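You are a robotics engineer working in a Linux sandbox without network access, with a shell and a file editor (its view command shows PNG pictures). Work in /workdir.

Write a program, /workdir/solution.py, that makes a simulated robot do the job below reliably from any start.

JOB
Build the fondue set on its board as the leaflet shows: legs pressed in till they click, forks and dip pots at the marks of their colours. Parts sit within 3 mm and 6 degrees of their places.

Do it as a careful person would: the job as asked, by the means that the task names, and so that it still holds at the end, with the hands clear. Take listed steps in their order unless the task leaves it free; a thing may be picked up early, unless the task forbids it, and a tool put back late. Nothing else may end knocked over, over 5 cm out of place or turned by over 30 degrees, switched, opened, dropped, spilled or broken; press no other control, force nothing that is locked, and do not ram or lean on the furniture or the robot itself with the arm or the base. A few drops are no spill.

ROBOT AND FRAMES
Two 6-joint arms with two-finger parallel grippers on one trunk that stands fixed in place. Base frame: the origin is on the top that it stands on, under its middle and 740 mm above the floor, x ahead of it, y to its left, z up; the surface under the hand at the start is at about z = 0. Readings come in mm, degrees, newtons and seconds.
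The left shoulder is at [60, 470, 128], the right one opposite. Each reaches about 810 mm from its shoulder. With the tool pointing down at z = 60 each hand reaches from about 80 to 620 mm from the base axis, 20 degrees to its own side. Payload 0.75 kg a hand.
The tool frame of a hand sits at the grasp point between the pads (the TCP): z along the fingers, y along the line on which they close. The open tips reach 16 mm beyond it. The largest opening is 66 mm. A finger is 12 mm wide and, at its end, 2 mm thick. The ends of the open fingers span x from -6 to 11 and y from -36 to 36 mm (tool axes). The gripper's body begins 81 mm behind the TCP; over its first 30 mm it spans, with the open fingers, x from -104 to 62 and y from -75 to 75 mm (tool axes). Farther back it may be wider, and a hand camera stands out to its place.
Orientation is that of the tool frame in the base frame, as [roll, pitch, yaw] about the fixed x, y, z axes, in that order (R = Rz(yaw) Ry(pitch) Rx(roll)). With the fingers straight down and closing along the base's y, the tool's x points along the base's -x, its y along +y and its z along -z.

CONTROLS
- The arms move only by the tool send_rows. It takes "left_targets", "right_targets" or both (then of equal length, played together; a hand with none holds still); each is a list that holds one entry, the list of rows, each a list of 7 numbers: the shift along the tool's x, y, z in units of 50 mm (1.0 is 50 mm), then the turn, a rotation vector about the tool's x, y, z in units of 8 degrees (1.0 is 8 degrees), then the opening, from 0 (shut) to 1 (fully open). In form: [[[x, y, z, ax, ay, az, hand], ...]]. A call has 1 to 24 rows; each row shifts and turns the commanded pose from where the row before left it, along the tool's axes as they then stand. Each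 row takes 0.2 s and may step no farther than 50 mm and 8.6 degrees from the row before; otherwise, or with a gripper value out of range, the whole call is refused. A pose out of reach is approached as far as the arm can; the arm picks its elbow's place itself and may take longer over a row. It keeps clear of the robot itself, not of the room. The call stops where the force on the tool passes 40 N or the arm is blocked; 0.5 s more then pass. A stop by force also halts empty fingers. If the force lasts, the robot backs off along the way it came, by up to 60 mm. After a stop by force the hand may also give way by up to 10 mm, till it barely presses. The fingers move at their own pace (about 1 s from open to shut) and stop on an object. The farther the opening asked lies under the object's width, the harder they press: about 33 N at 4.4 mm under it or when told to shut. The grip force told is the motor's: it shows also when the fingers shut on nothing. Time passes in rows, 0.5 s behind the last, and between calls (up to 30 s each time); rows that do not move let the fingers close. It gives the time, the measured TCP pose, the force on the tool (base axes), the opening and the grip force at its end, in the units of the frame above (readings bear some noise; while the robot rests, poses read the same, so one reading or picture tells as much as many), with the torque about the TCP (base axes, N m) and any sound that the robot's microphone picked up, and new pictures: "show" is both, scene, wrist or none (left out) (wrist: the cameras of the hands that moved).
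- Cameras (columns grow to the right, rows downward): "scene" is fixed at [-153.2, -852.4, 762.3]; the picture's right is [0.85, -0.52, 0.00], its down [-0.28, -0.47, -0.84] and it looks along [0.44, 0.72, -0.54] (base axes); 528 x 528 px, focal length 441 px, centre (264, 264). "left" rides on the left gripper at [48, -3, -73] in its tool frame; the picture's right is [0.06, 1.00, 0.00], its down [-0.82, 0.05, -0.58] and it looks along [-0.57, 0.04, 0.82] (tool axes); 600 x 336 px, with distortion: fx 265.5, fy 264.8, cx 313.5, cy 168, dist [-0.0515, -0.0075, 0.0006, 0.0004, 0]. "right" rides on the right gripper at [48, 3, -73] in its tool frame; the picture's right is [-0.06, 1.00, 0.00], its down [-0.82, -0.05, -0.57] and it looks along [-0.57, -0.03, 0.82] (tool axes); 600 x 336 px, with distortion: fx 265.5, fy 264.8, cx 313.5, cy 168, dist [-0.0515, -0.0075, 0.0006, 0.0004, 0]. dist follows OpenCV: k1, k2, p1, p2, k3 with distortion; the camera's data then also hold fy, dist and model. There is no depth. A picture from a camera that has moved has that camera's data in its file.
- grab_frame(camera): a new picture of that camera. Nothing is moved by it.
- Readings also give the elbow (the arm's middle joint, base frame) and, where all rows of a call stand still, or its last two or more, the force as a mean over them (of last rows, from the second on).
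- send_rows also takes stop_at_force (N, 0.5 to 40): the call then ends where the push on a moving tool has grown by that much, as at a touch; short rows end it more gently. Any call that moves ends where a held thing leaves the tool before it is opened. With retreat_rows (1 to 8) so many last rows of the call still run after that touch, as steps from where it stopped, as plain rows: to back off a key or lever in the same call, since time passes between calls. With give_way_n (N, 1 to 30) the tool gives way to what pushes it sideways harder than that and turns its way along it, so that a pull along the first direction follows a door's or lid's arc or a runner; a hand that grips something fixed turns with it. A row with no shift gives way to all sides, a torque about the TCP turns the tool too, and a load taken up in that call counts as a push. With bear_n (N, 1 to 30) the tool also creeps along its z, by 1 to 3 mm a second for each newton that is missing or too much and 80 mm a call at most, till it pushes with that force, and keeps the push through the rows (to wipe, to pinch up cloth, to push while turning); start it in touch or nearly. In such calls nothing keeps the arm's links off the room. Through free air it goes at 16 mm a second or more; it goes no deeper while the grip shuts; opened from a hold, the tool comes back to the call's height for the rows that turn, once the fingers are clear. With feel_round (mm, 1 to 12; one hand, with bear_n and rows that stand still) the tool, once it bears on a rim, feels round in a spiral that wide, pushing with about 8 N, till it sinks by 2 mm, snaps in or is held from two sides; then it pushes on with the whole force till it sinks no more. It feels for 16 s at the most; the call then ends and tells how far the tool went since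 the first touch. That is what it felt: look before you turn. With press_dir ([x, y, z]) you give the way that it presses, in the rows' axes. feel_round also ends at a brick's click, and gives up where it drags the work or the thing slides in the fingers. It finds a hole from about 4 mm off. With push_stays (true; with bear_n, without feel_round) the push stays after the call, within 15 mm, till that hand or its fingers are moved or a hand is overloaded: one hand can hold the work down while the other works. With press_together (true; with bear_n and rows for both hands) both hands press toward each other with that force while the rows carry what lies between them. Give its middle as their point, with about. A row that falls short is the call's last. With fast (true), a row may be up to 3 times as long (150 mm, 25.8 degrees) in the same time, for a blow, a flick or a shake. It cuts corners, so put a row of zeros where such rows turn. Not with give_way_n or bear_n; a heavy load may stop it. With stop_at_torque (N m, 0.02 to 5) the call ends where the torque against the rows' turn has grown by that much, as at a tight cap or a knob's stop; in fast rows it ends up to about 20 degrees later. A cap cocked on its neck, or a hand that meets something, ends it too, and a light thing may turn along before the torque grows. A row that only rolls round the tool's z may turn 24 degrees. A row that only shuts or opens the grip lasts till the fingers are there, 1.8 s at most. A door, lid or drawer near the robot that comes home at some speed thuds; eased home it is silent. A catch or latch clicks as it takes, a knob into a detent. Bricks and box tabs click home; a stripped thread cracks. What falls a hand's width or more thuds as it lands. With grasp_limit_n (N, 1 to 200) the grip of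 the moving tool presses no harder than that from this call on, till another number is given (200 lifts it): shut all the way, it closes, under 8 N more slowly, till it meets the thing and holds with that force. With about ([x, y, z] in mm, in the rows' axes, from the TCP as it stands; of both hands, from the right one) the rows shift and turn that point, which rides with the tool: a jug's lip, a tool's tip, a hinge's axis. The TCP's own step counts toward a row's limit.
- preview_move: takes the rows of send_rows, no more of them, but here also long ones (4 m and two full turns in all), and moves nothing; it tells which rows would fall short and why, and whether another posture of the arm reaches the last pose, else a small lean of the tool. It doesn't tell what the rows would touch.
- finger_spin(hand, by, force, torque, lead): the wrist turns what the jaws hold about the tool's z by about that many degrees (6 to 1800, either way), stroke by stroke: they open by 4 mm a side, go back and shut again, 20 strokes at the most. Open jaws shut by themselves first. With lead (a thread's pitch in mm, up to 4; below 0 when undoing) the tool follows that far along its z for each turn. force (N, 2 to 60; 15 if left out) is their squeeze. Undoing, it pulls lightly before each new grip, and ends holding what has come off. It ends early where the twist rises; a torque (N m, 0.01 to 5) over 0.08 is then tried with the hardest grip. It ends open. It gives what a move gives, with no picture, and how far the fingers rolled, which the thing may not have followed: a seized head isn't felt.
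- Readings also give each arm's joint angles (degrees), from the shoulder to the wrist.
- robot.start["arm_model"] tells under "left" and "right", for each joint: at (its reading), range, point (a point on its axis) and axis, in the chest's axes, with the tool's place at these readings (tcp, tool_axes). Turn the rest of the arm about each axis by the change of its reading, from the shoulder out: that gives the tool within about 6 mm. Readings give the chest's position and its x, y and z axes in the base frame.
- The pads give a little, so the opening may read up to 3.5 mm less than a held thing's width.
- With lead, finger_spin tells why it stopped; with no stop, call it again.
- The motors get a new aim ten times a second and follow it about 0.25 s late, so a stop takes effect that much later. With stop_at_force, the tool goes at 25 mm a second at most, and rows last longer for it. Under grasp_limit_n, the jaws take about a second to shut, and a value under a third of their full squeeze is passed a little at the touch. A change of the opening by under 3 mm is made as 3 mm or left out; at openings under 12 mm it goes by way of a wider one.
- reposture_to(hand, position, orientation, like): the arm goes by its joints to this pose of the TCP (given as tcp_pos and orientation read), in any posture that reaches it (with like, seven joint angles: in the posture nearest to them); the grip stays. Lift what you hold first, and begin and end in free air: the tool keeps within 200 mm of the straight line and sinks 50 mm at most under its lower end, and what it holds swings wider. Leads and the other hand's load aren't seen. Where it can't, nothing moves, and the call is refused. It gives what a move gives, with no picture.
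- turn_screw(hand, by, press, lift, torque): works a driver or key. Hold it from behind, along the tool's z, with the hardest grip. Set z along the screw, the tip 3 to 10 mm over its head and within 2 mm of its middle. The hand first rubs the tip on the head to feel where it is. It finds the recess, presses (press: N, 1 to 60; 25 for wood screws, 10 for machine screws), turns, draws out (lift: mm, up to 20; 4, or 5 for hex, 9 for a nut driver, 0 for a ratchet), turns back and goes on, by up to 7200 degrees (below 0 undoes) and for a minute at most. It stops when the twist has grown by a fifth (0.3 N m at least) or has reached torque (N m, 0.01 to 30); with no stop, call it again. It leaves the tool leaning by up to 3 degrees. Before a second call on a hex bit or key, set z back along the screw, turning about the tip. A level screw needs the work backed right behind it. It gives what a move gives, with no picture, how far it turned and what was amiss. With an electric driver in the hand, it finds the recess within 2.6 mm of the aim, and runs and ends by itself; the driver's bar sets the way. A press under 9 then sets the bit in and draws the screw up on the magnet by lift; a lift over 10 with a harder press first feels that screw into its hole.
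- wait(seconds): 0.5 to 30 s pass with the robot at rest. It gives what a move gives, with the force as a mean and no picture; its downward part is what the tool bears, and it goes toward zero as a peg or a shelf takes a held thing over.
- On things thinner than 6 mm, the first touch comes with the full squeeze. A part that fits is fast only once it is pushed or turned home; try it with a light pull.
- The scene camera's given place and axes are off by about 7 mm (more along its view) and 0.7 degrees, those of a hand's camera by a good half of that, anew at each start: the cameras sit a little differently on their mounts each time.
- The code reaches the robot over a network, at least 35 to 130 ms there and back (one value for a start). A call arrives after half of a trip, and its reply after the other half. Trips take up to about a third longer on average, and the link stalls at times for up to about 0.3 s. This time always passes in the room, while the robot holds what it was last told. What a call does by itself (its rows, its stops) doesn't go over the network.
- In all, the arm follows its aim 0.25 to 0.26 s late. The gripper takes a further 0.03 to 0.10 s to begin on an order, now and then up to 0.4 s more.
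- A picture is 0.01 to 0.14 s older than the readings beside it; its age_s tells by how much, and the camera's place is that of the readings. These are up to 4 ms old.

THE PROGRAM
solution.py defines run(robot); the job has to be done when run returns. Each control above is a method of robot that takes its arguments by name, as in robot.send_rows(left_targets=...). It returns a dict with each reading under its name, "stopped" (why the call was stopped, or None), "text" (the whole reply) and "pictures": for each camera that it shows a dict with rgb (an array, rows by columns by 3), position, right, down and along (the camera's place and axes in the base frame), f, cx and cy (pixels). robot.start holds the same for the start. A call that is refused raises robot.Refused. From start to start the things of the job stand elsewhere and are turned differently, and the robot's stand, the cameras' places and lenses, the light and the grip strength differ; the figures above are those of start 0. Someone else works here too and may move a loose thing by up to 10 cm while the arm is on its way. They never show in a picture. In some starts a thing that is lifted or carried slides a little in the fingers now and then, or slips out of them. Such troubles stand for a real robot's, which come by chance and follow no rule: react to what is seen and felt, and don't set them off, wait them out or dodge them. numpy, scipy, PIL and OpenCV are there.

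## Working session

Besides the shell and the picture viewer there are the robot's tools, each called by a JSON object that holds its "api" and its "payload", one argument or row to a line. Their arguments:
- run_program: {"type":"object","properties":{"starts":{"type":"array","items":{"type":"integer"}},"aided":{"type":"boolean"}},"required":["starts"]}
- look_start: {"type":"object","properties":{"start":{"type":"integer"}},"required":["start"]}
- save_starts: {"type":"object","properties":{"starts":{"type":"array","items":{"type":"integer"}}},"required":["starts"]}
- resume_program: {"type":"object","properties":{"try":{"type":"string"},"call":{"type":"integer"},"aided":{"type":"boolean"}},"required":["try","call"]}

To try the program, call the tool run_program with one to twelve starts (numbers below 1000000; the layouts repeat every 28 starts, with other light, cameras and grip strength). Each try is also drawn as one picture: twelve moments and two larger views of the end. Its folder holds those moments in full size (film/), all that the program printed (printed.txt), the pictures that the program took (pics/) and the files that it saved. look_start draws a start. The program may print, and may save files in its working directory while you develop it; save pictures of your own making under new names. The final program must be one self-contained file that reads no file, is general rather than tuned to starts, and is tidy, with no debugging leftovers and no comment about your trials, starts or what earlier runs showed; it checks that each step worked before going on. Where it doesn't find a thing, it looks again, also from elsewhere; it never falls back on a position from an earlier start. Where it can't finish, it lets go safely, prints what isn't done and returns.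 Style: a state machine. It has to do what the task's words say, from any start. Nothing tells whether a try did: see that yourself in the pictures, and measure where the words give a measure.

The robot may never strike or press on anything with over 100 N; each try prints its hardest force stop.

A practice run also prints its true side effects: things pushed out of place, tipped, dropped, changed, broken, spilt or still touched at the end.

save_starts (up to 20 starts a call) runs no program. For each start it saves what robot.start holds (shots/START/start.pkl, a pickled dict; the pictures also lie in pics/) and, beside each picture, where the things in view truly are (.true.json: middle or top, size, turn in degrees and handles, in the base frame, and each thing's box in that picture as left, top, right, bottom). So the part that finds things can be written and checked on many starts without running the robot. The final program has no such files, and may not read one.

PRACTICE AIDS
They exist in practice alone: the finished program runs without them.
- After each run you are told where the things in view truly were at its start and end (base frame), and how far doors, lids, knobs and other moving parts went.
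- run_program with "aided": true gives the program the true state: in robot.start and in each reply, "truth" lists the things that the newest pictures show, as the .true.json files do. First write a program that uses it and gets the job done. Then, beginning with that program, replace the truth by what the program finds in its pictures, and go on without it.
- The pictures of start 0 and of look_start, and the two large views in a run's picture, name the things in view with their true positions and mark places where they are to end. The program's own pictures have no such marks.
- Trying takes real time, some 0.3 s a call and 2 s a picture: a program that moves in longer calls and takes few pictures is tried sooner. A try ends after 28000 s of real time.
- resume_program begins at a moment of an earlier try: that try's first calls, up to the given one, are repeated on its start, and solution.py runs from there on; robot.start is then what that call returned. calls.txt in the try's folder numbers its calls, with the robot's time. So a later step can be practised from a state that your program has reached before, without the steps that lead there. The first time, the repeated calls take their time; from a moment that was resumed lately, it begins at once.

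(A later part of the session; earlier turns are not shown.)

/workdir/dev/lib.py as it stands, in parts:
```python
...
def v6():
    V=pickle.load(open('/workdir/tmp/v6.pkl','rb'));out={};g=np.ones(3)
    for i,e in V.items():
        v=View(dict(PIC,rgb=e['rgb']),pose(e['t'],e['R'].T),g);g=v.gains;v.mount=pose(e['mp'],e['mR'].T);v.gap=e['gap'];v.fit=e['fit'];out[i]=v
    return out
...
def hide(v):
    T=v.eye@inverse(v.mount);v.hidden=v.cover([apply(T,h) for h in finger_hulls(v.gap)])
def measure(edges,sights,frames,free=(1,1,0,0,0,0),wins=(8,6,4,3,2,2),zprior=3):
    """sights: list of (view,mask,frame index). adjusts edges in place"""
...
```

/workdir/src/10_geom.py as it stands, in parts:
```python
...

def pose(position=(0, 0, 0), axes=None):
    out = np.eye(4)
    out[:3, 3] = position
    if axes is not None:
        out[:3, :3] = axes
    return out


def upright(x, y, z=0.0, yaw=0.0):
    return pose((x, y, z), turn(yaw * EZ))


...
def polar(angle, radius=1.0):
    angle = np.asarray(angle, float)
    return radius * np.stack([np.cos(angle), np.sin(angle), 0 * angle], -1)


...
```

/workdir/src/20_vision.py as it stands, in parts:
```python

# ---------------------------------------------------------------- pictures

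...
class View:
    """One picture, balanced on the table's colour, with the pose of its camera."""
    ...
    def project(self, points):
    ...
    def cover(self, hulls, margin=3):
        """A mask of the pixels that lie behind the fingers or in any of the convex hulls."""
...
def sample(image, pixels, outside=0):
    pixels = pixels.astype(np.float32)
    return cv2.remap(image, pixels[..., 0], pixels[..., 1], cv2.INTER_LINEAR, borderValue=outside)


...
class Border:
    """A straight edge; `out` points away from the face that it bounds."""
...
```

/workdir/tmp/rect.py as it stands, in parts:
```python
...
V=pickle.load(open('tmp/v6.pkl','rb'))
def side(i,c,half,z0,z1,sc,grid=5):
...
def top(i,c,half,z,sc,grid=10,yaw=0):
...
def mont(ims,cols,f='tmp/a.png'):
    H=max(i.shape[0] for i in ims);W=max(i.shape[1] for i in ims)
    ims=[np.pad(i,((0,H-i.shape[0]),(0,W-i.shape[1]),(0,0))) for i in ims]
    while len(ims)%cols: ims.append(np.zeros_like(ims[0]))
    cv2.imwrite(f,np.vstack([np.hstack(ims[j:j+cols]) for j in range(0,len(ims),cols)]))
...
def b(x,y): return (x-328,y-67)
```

View /workdir/tmp/a.png

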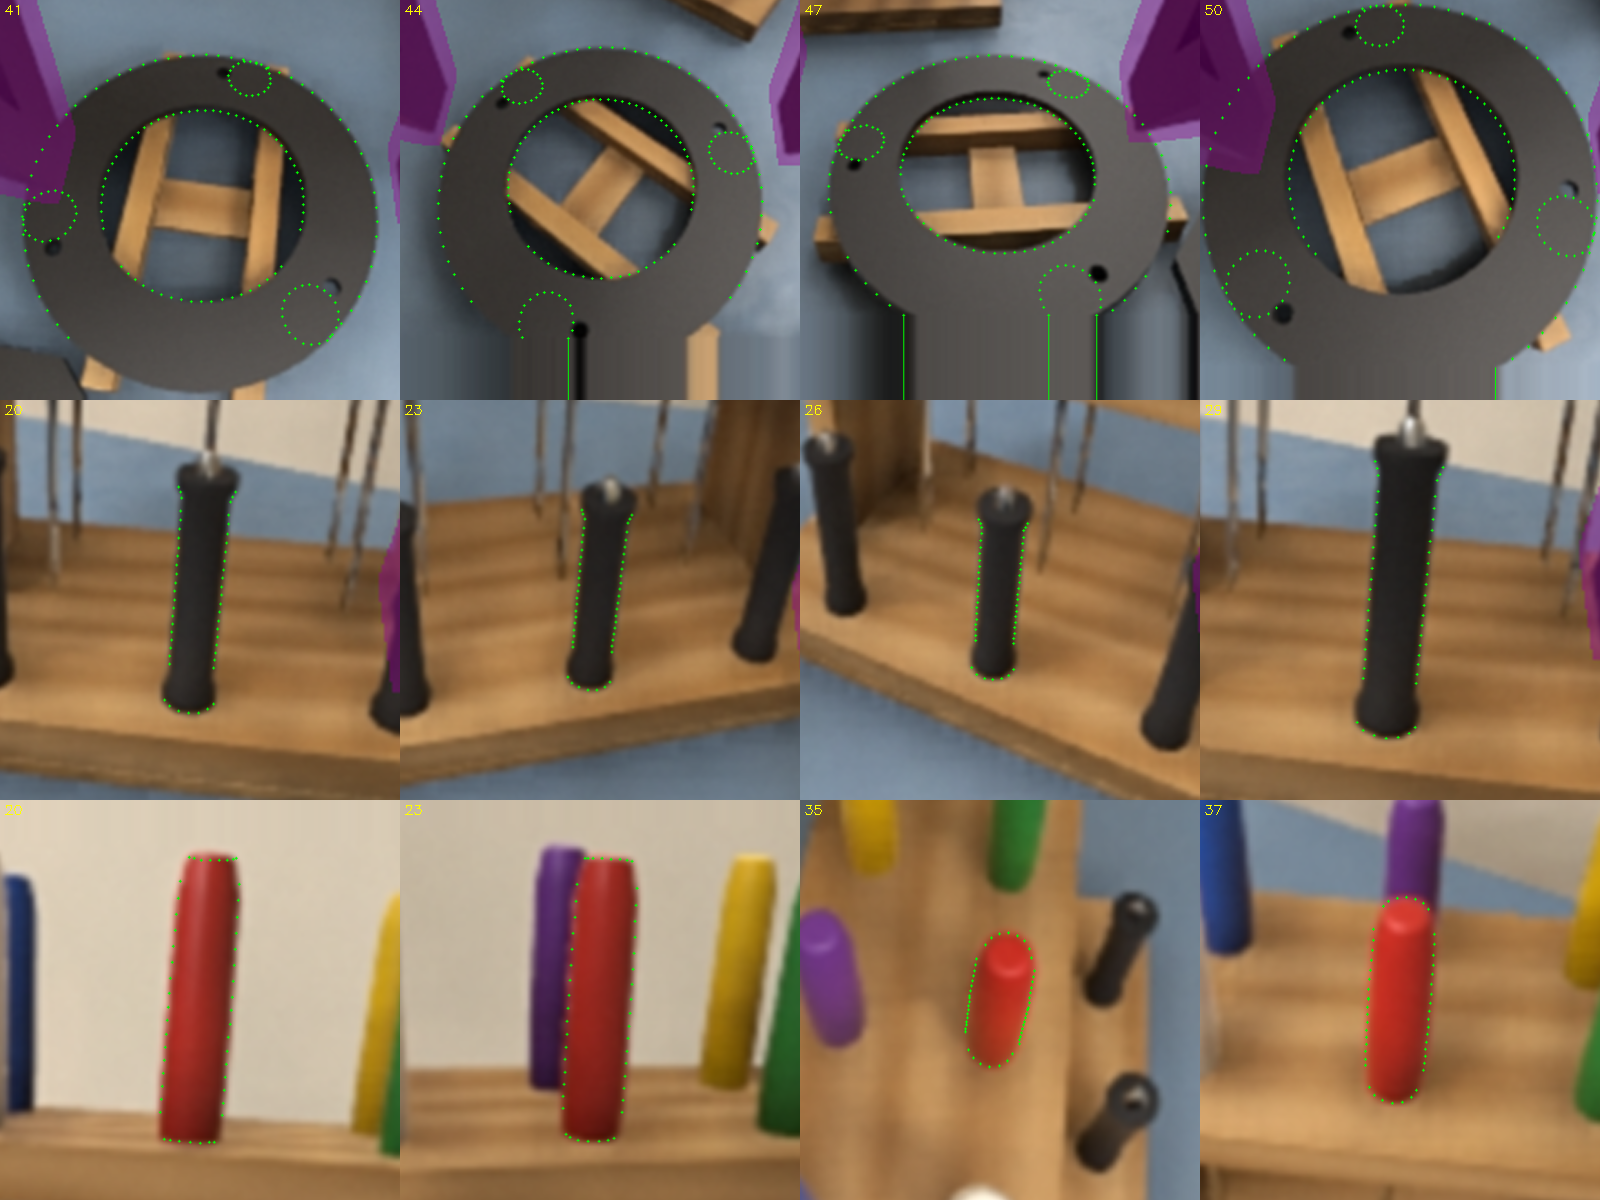

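```bash
cd /workdir; cat > tmp/t.py <<'E'
from rect import *
for e in V.values(): e['t']=e['t']-[0,0,1.3]
c=(-16.7,531.3)
ims=[side(i,c,25,10,135,6,grid=10) for i in (20,23,26,29,32)]+[side(29,(-1.7,490.3),25,10,135,6,grid=5)]
mont(ims,6)
ims=[top(i,c,(110,80),z,2.4,yaw=20) for i,z in ((36,128),(37,128),(26,20),(23,20))]+[top(41,(-87.4,332),(110,80),18,2.4),top(6,(0,160),(110,80),130,2.4),top(44,(0,160),(110,80),22,2.4),top(174,(0,-140),(110,80),22,2.4),top(7,(0,155),(110,80),130,2.4)]
mont(ims,3,'tmp/b.png')
E
rm -f tmp/a.png tmp/b.png; python3 tmp/t.py
```

```text
(no output)
```

View /workdir/tmp/a.png

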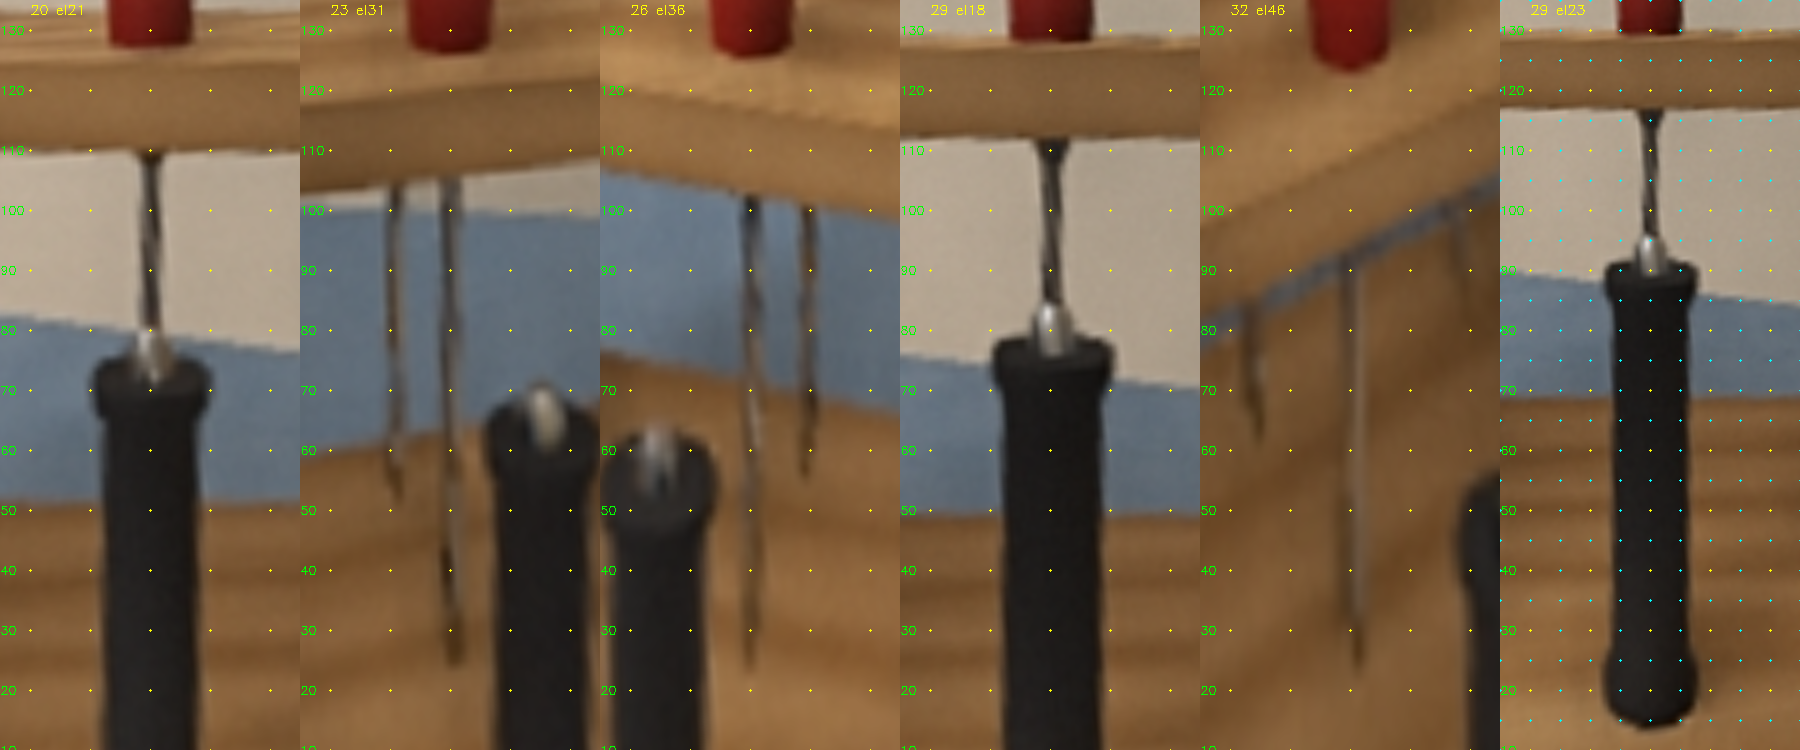

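View /workdir/tmp/b.png

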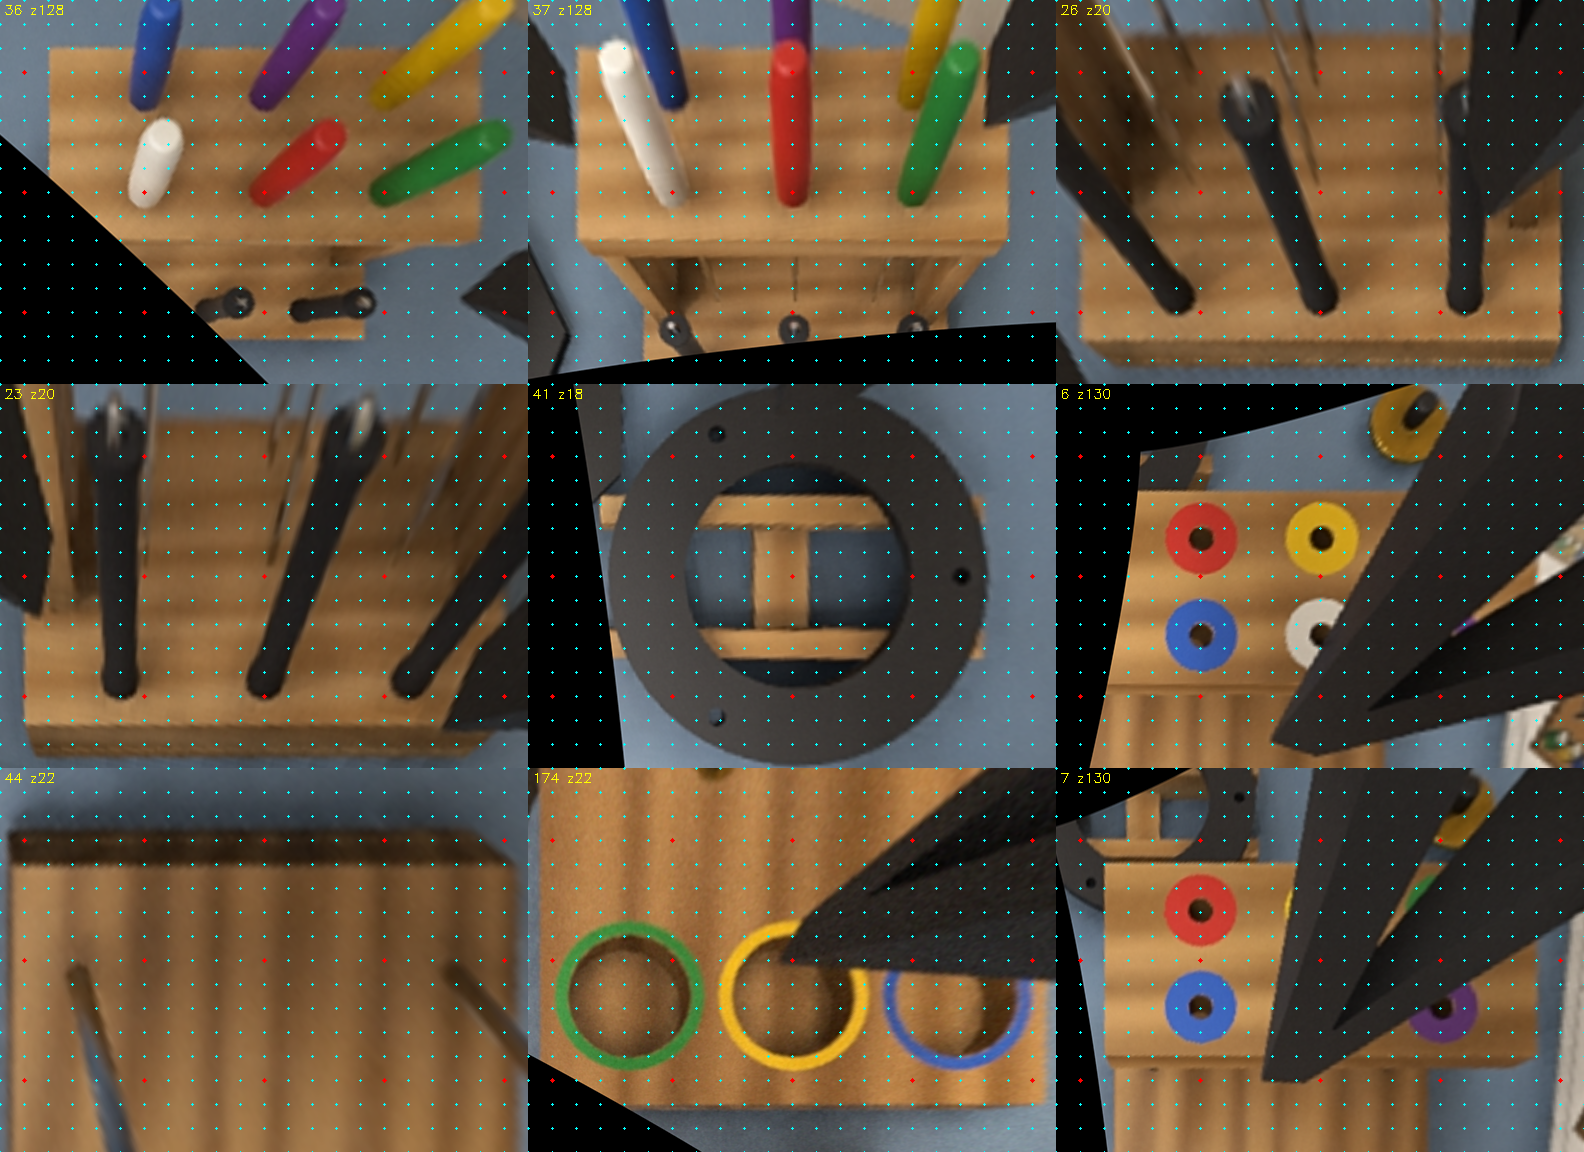

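```bash
cd /workdir; sed -i "s/pose(e\['t'\],e\['R'\].T)/pose(e['t']-[0,0,1.5],e['R'].T)/" dev/lib.py; cat > tmp/t.py <<'E'
import sys;sys.path.insert(0,'dev')
from lib import *
V=v6();ims=[]
for v in V.values(): hide(v)
def box(x0,x1,y0,y1,z0,z1): return np.array([(x,y,z) for x in (x0,x1) for y in (y0,y1) for z in (z0,z1)],float)
br=[box(-90,90,115,195,118,130)]
I=[i for i,v in V.items() if v.fit];print(I)
E=[Rim(31,22,'dark',-1),Rim(31,22,'dark',1),Rim(31,14,None,1)]+[Rim(25,22.5,c,at=(x,-155),hollow=True) for c,x in (('blue',68),('yellow',0),('green',-68))]+[Rim(25,12,None,1,at=(x,-155)) for x in (68,0,-68)]+[Rim(4,22,'dark',at=tuple(polar(a,66)[:2])) for a in rad([0,120,240])]+[Rim(9,22,None,at=tuple(polar(a,66)[:2])) for a in rad([0,120,240])]
measure(E,[(V[i],V[i].cover(br),0) for i in I],[np.eye(4)],free=[0]*6,wins=(4,3,2,2))
S=[((105,-180,22),(105,110,22),EX),((-105,-180,22),(-105,110,22),-EX),((-100,-186,22),(100,-186,22),-EY),((90,118,130),(90,192,130),EX),((-90,118,130),(-90,192,130),-EX),((-85,195,130),(85,195,130),EY),((-85,115,130),(85,115,130),-EY)]
for k,s in enumerate(S):
    measure([Border(*s)],[(V[i],V[i].cover(br if k<3 else []),0) for i in I],[np.eye(4)],free=[0]*6,wins=(4,3,2,2),zprior=.3)
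# ring holes
F=upright(-87.4,332,0,0)
measure([Rim(76.5,24,'dark',1),Rim(45,19,'dark',1,hollow=True)]+[Rim(3.5,24,at=tuple(polar(a,66)[:2])) for a in rad([0,120,240])],[(V[i],V[i].hidden,0) for i in (41,44,47,50)],[F],free=(1,1,0,0,0,1),wins=(4,3,2,2))
for i in (7,10,53,56,139,140,168,251,137):
    im=np.clip(V[i].rgb,0,255).astype(np.uint8)[::-1,::-1,::-1].copy()
    for x in range(0,600,50):
        cv2.putText(im,str(x),(x,10),0,.3,(0,255,255),1)
        for y in range(0,336,50): cv2.circle(im,(x,y),1,(0,255,0),-1)
    cv2.putText(im,str(i),(4,330),0,.5,(0,255,255),1);ims.append(im)
mont(ims,3)
E
rm -f tmp/a.png; python3 tmp/t.py | grep -v frame
```

```text
[2, 5, 6, 7, 10, 13, 14, 17, 41, 44, 47, 137, 138, 140, 141, 142, 165, 171, 174, 247, 248]
   Rim r 31.13 z 22.58 side -1 at [0 0] dark n 372 med 0.21
   Rim r 31.04 z 22.00 side 1 at [0 0] dark n 575 med 0.13
   Rim r 30.55 z 11.23 side 1 at [0 0] None n 560 med 0.26
   Rim r 25.47 z 22.47 side 0 at [  68 -155] blue n 569 med 0.4
   Rim r 25.38 z 22.48 side 0 at [   0 -155] yellow n 545 med 0.47
   Rim r 25.63 z 22.48 side 0 at [ -68 -155] green n 499 med 0.26
   Rim r 24.93 z 10.88 side 1 at [  68 -155] None n 266 med 0.24
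   Rim r 24.94 z 11.08 side 1 at [   0 -155] None n 270 med 0.28
   Rim r 25.04 z 10.76 side 1 at [ -68 -155] None n 260 med 0.23
   Rim r 4.08 z 22.50 side 0 at [66.  0.] dark n 271 med 0.22
   Rim r 4.19 z 22.38 side 0 at [-33.    57.16] dark n 272 med 0.24
   Rim r 4.19 z 22.59 side 0 at [-33.   -57.16] dark n 283 med 0.26
   Rim r 8.88 z 22.89 side 0 at [66.  0.] None n 211 med 0.31
   Rim r 8.85 z 23.02 side 0 at [-33.    57.16] None n 252 med 0.28
   Rim r 8.92 z 22.77 side 0 at [-33.   -57.16] None n 292 med 0.19
   Border [ 105.39 -180.     21.9 ] [105.39 110.    21.9 ] None n 309 med 0.15
   Border [-104.98 -180.     22.12] [-104.98  110.     22.12] None n 255 med 0.24
   Border [-100.   -185.52   22.11] [ 100.   -185.52   22.11] None n 107 med 0.63
   Border [ 89.98 118.   130.29] [ 89.98 192.   130.29] None n 146 med 0.17
   Border [-89.92 118.   130.18] [-89.92 192.   130.18] None n 134 med 0.24
   Border [-85.   194.83 130.48] [ 85.   194.83 130.48] None n 179 med 0.2
   Border [-85.   114.94 130.18] [ 85.   114.94 130.18] None n 239 med 0.24
   Rim r 76.85 z 23.97 side 1 at [0 0] dark n 187 med 0.22
   Rim r 45.03 z 19.68 side 1 at [0 0] dark n 90 med 0.28
   Rim r 3.26 z 23.91 side 0 at [66.  0.] None n 64 med 0.17
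   Rim r 3.39 z 23.64 side 0 at [-33.    57.16] None n 57 med 0.2
   Rim r 3.66 z 23.88 side 0 at [-33.   -57.16] None n 62 med 0.24
```

View /workdir/tmp/a.png

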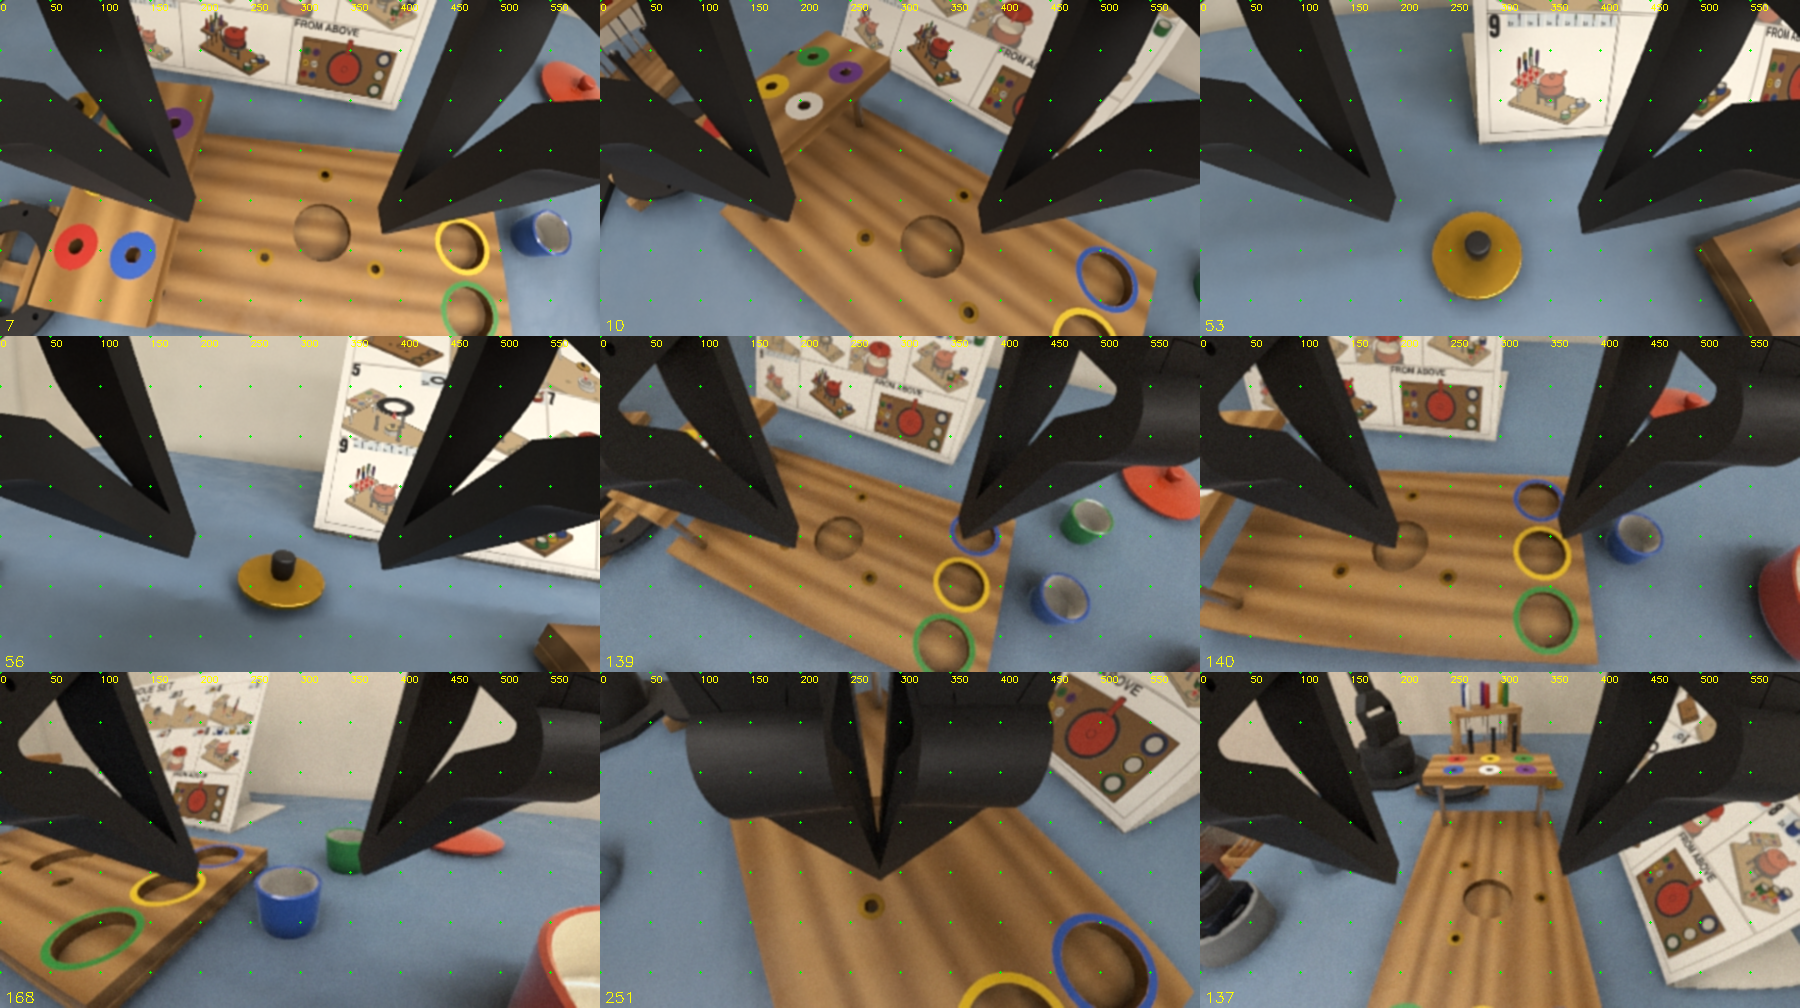

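```bash
cd /workdir; cat > tmp/t.py <<'E'
import sys;sys.path.insert(0,'dev')
from lib import *
from scipy.optimize import least_squares
import json
V=v6()
def at(i,u,z=0):
    return np.r_[least_squares(lambda x:V[i].project(np.r_[x,z])-(599-u[0],335-u[1]),[150,0]).x,z]
for i,u in ((7,(395,109)),(139,(352,127)),(137,(465,311)),(168,(229,159)),(168,(285,135)),(53,(280,142)),(56,(315,192)),(53,(263,34))): print(i,at(i,u,1))
a,b=at(7,(395,109)),at(53,(280,142));d=(b-a)/norm(b-a);n=np.cross(d,EZ);print(norm(b-a),d,n)
for i,u,o in ((168,(269,0),a),(56,(348,0),b)):
    print(least_squares(lambda x:V[i].project(o+n*x[0]+EZ*x[1])-(599-u[0],335-u[1]),[50,200]).x)
Bd=pickle.load(open('tmp/boards.pkl','rb'));print(type(Bd),Bd[0])
ims=[]
for s in range(28):
    st=pickle.load(open(f'shots/{s}/start.pkl','rb'));p=st['pictures']['scene']
    v=View(p,pose(p['position'],np.c_[p['right'],p['down'],p['along']]),np.ones(3))
    X,Y=np.meshgrid(np.arange(800,-100,-4.),np.arange(750,-700,-4.),indexing='ij')
    im=sample(p['rgb'],v.project(np.stack([X,Y,0*X],-1)))[...,::-1].copy()
    def px(x,y): return (int((750-y)/4),int((800-x)/4))
    for t in json.load(open(f'shots/{s}/pics/000_scene.true.json'))['things']: cv2.circle(im,px(*t['centre'][:2]),2,(0,255,0),-1)
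    bx,by=Bd[s][:2];cv2.rectangle(im,px(bx-105,by-186),px(bx+105,by+200),(0,255,255),1);cv2.putText(im,str(s),(2,14),0,.5,(0,255,255),1)
    ims.append(im)
mont(ims,5)
E
rm -f tmp/a.png; python3 tmp/t.py
```

```text
7 [188.16 -99.79   1.  ]
139 [191.69 -97.35   1.  ]
137 [186.47 -94.44   1.  ]
168 [193.24 -91.63   1.  ]
168 [ 367.1  -120.04    1.  ]
53 [226.82 318.99   1.  ]
56 [230.91 319.27   1.  ]
53 [415.28 301.53   1.  ]
420.8067880661863 [0.09 1.   0.  ] [ 1.   -0.09  0.  ]
[133.34 247.5 ]
[ 14.97 169.67]
<class 'dict'> (array([328.24,  67.29]), np.float64(0.017453292519943295))Traceback (most recent call last):
  File "/workdir/tmp/t.py", line 21, in <module>
    bx,by=Bd[s][:2];cv2.rectangle(im,px(bx-105,by-186),px(bx+105,by+200),(0,255,255),1);cv2.putText(im,str(s),(2,14),0,.5,(0,255,255),1)
                                     ~~^^^^^^^^^^^^^^^
  File "/workdir/tmp/t.py", line 19, in px
    def px(x,y): return (int((750-y)/4),int((800-x)/4))
                                        ~~~^^^^^^^^^^^
TypeError: only length-1 arrays can be converted to Python scalars
```

View /workdir/tmp/a.png

```text
The path /workdir/tmp/a.png does not exist. Please provide a valid path.
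```

```bash
cd /workdir; sed -i 's/Bd\[s\]\[:2\]/Bd[s][0]/' tmp/t.py; python3 tmp/t.py >/dev/null
```

```text
(no output)
```

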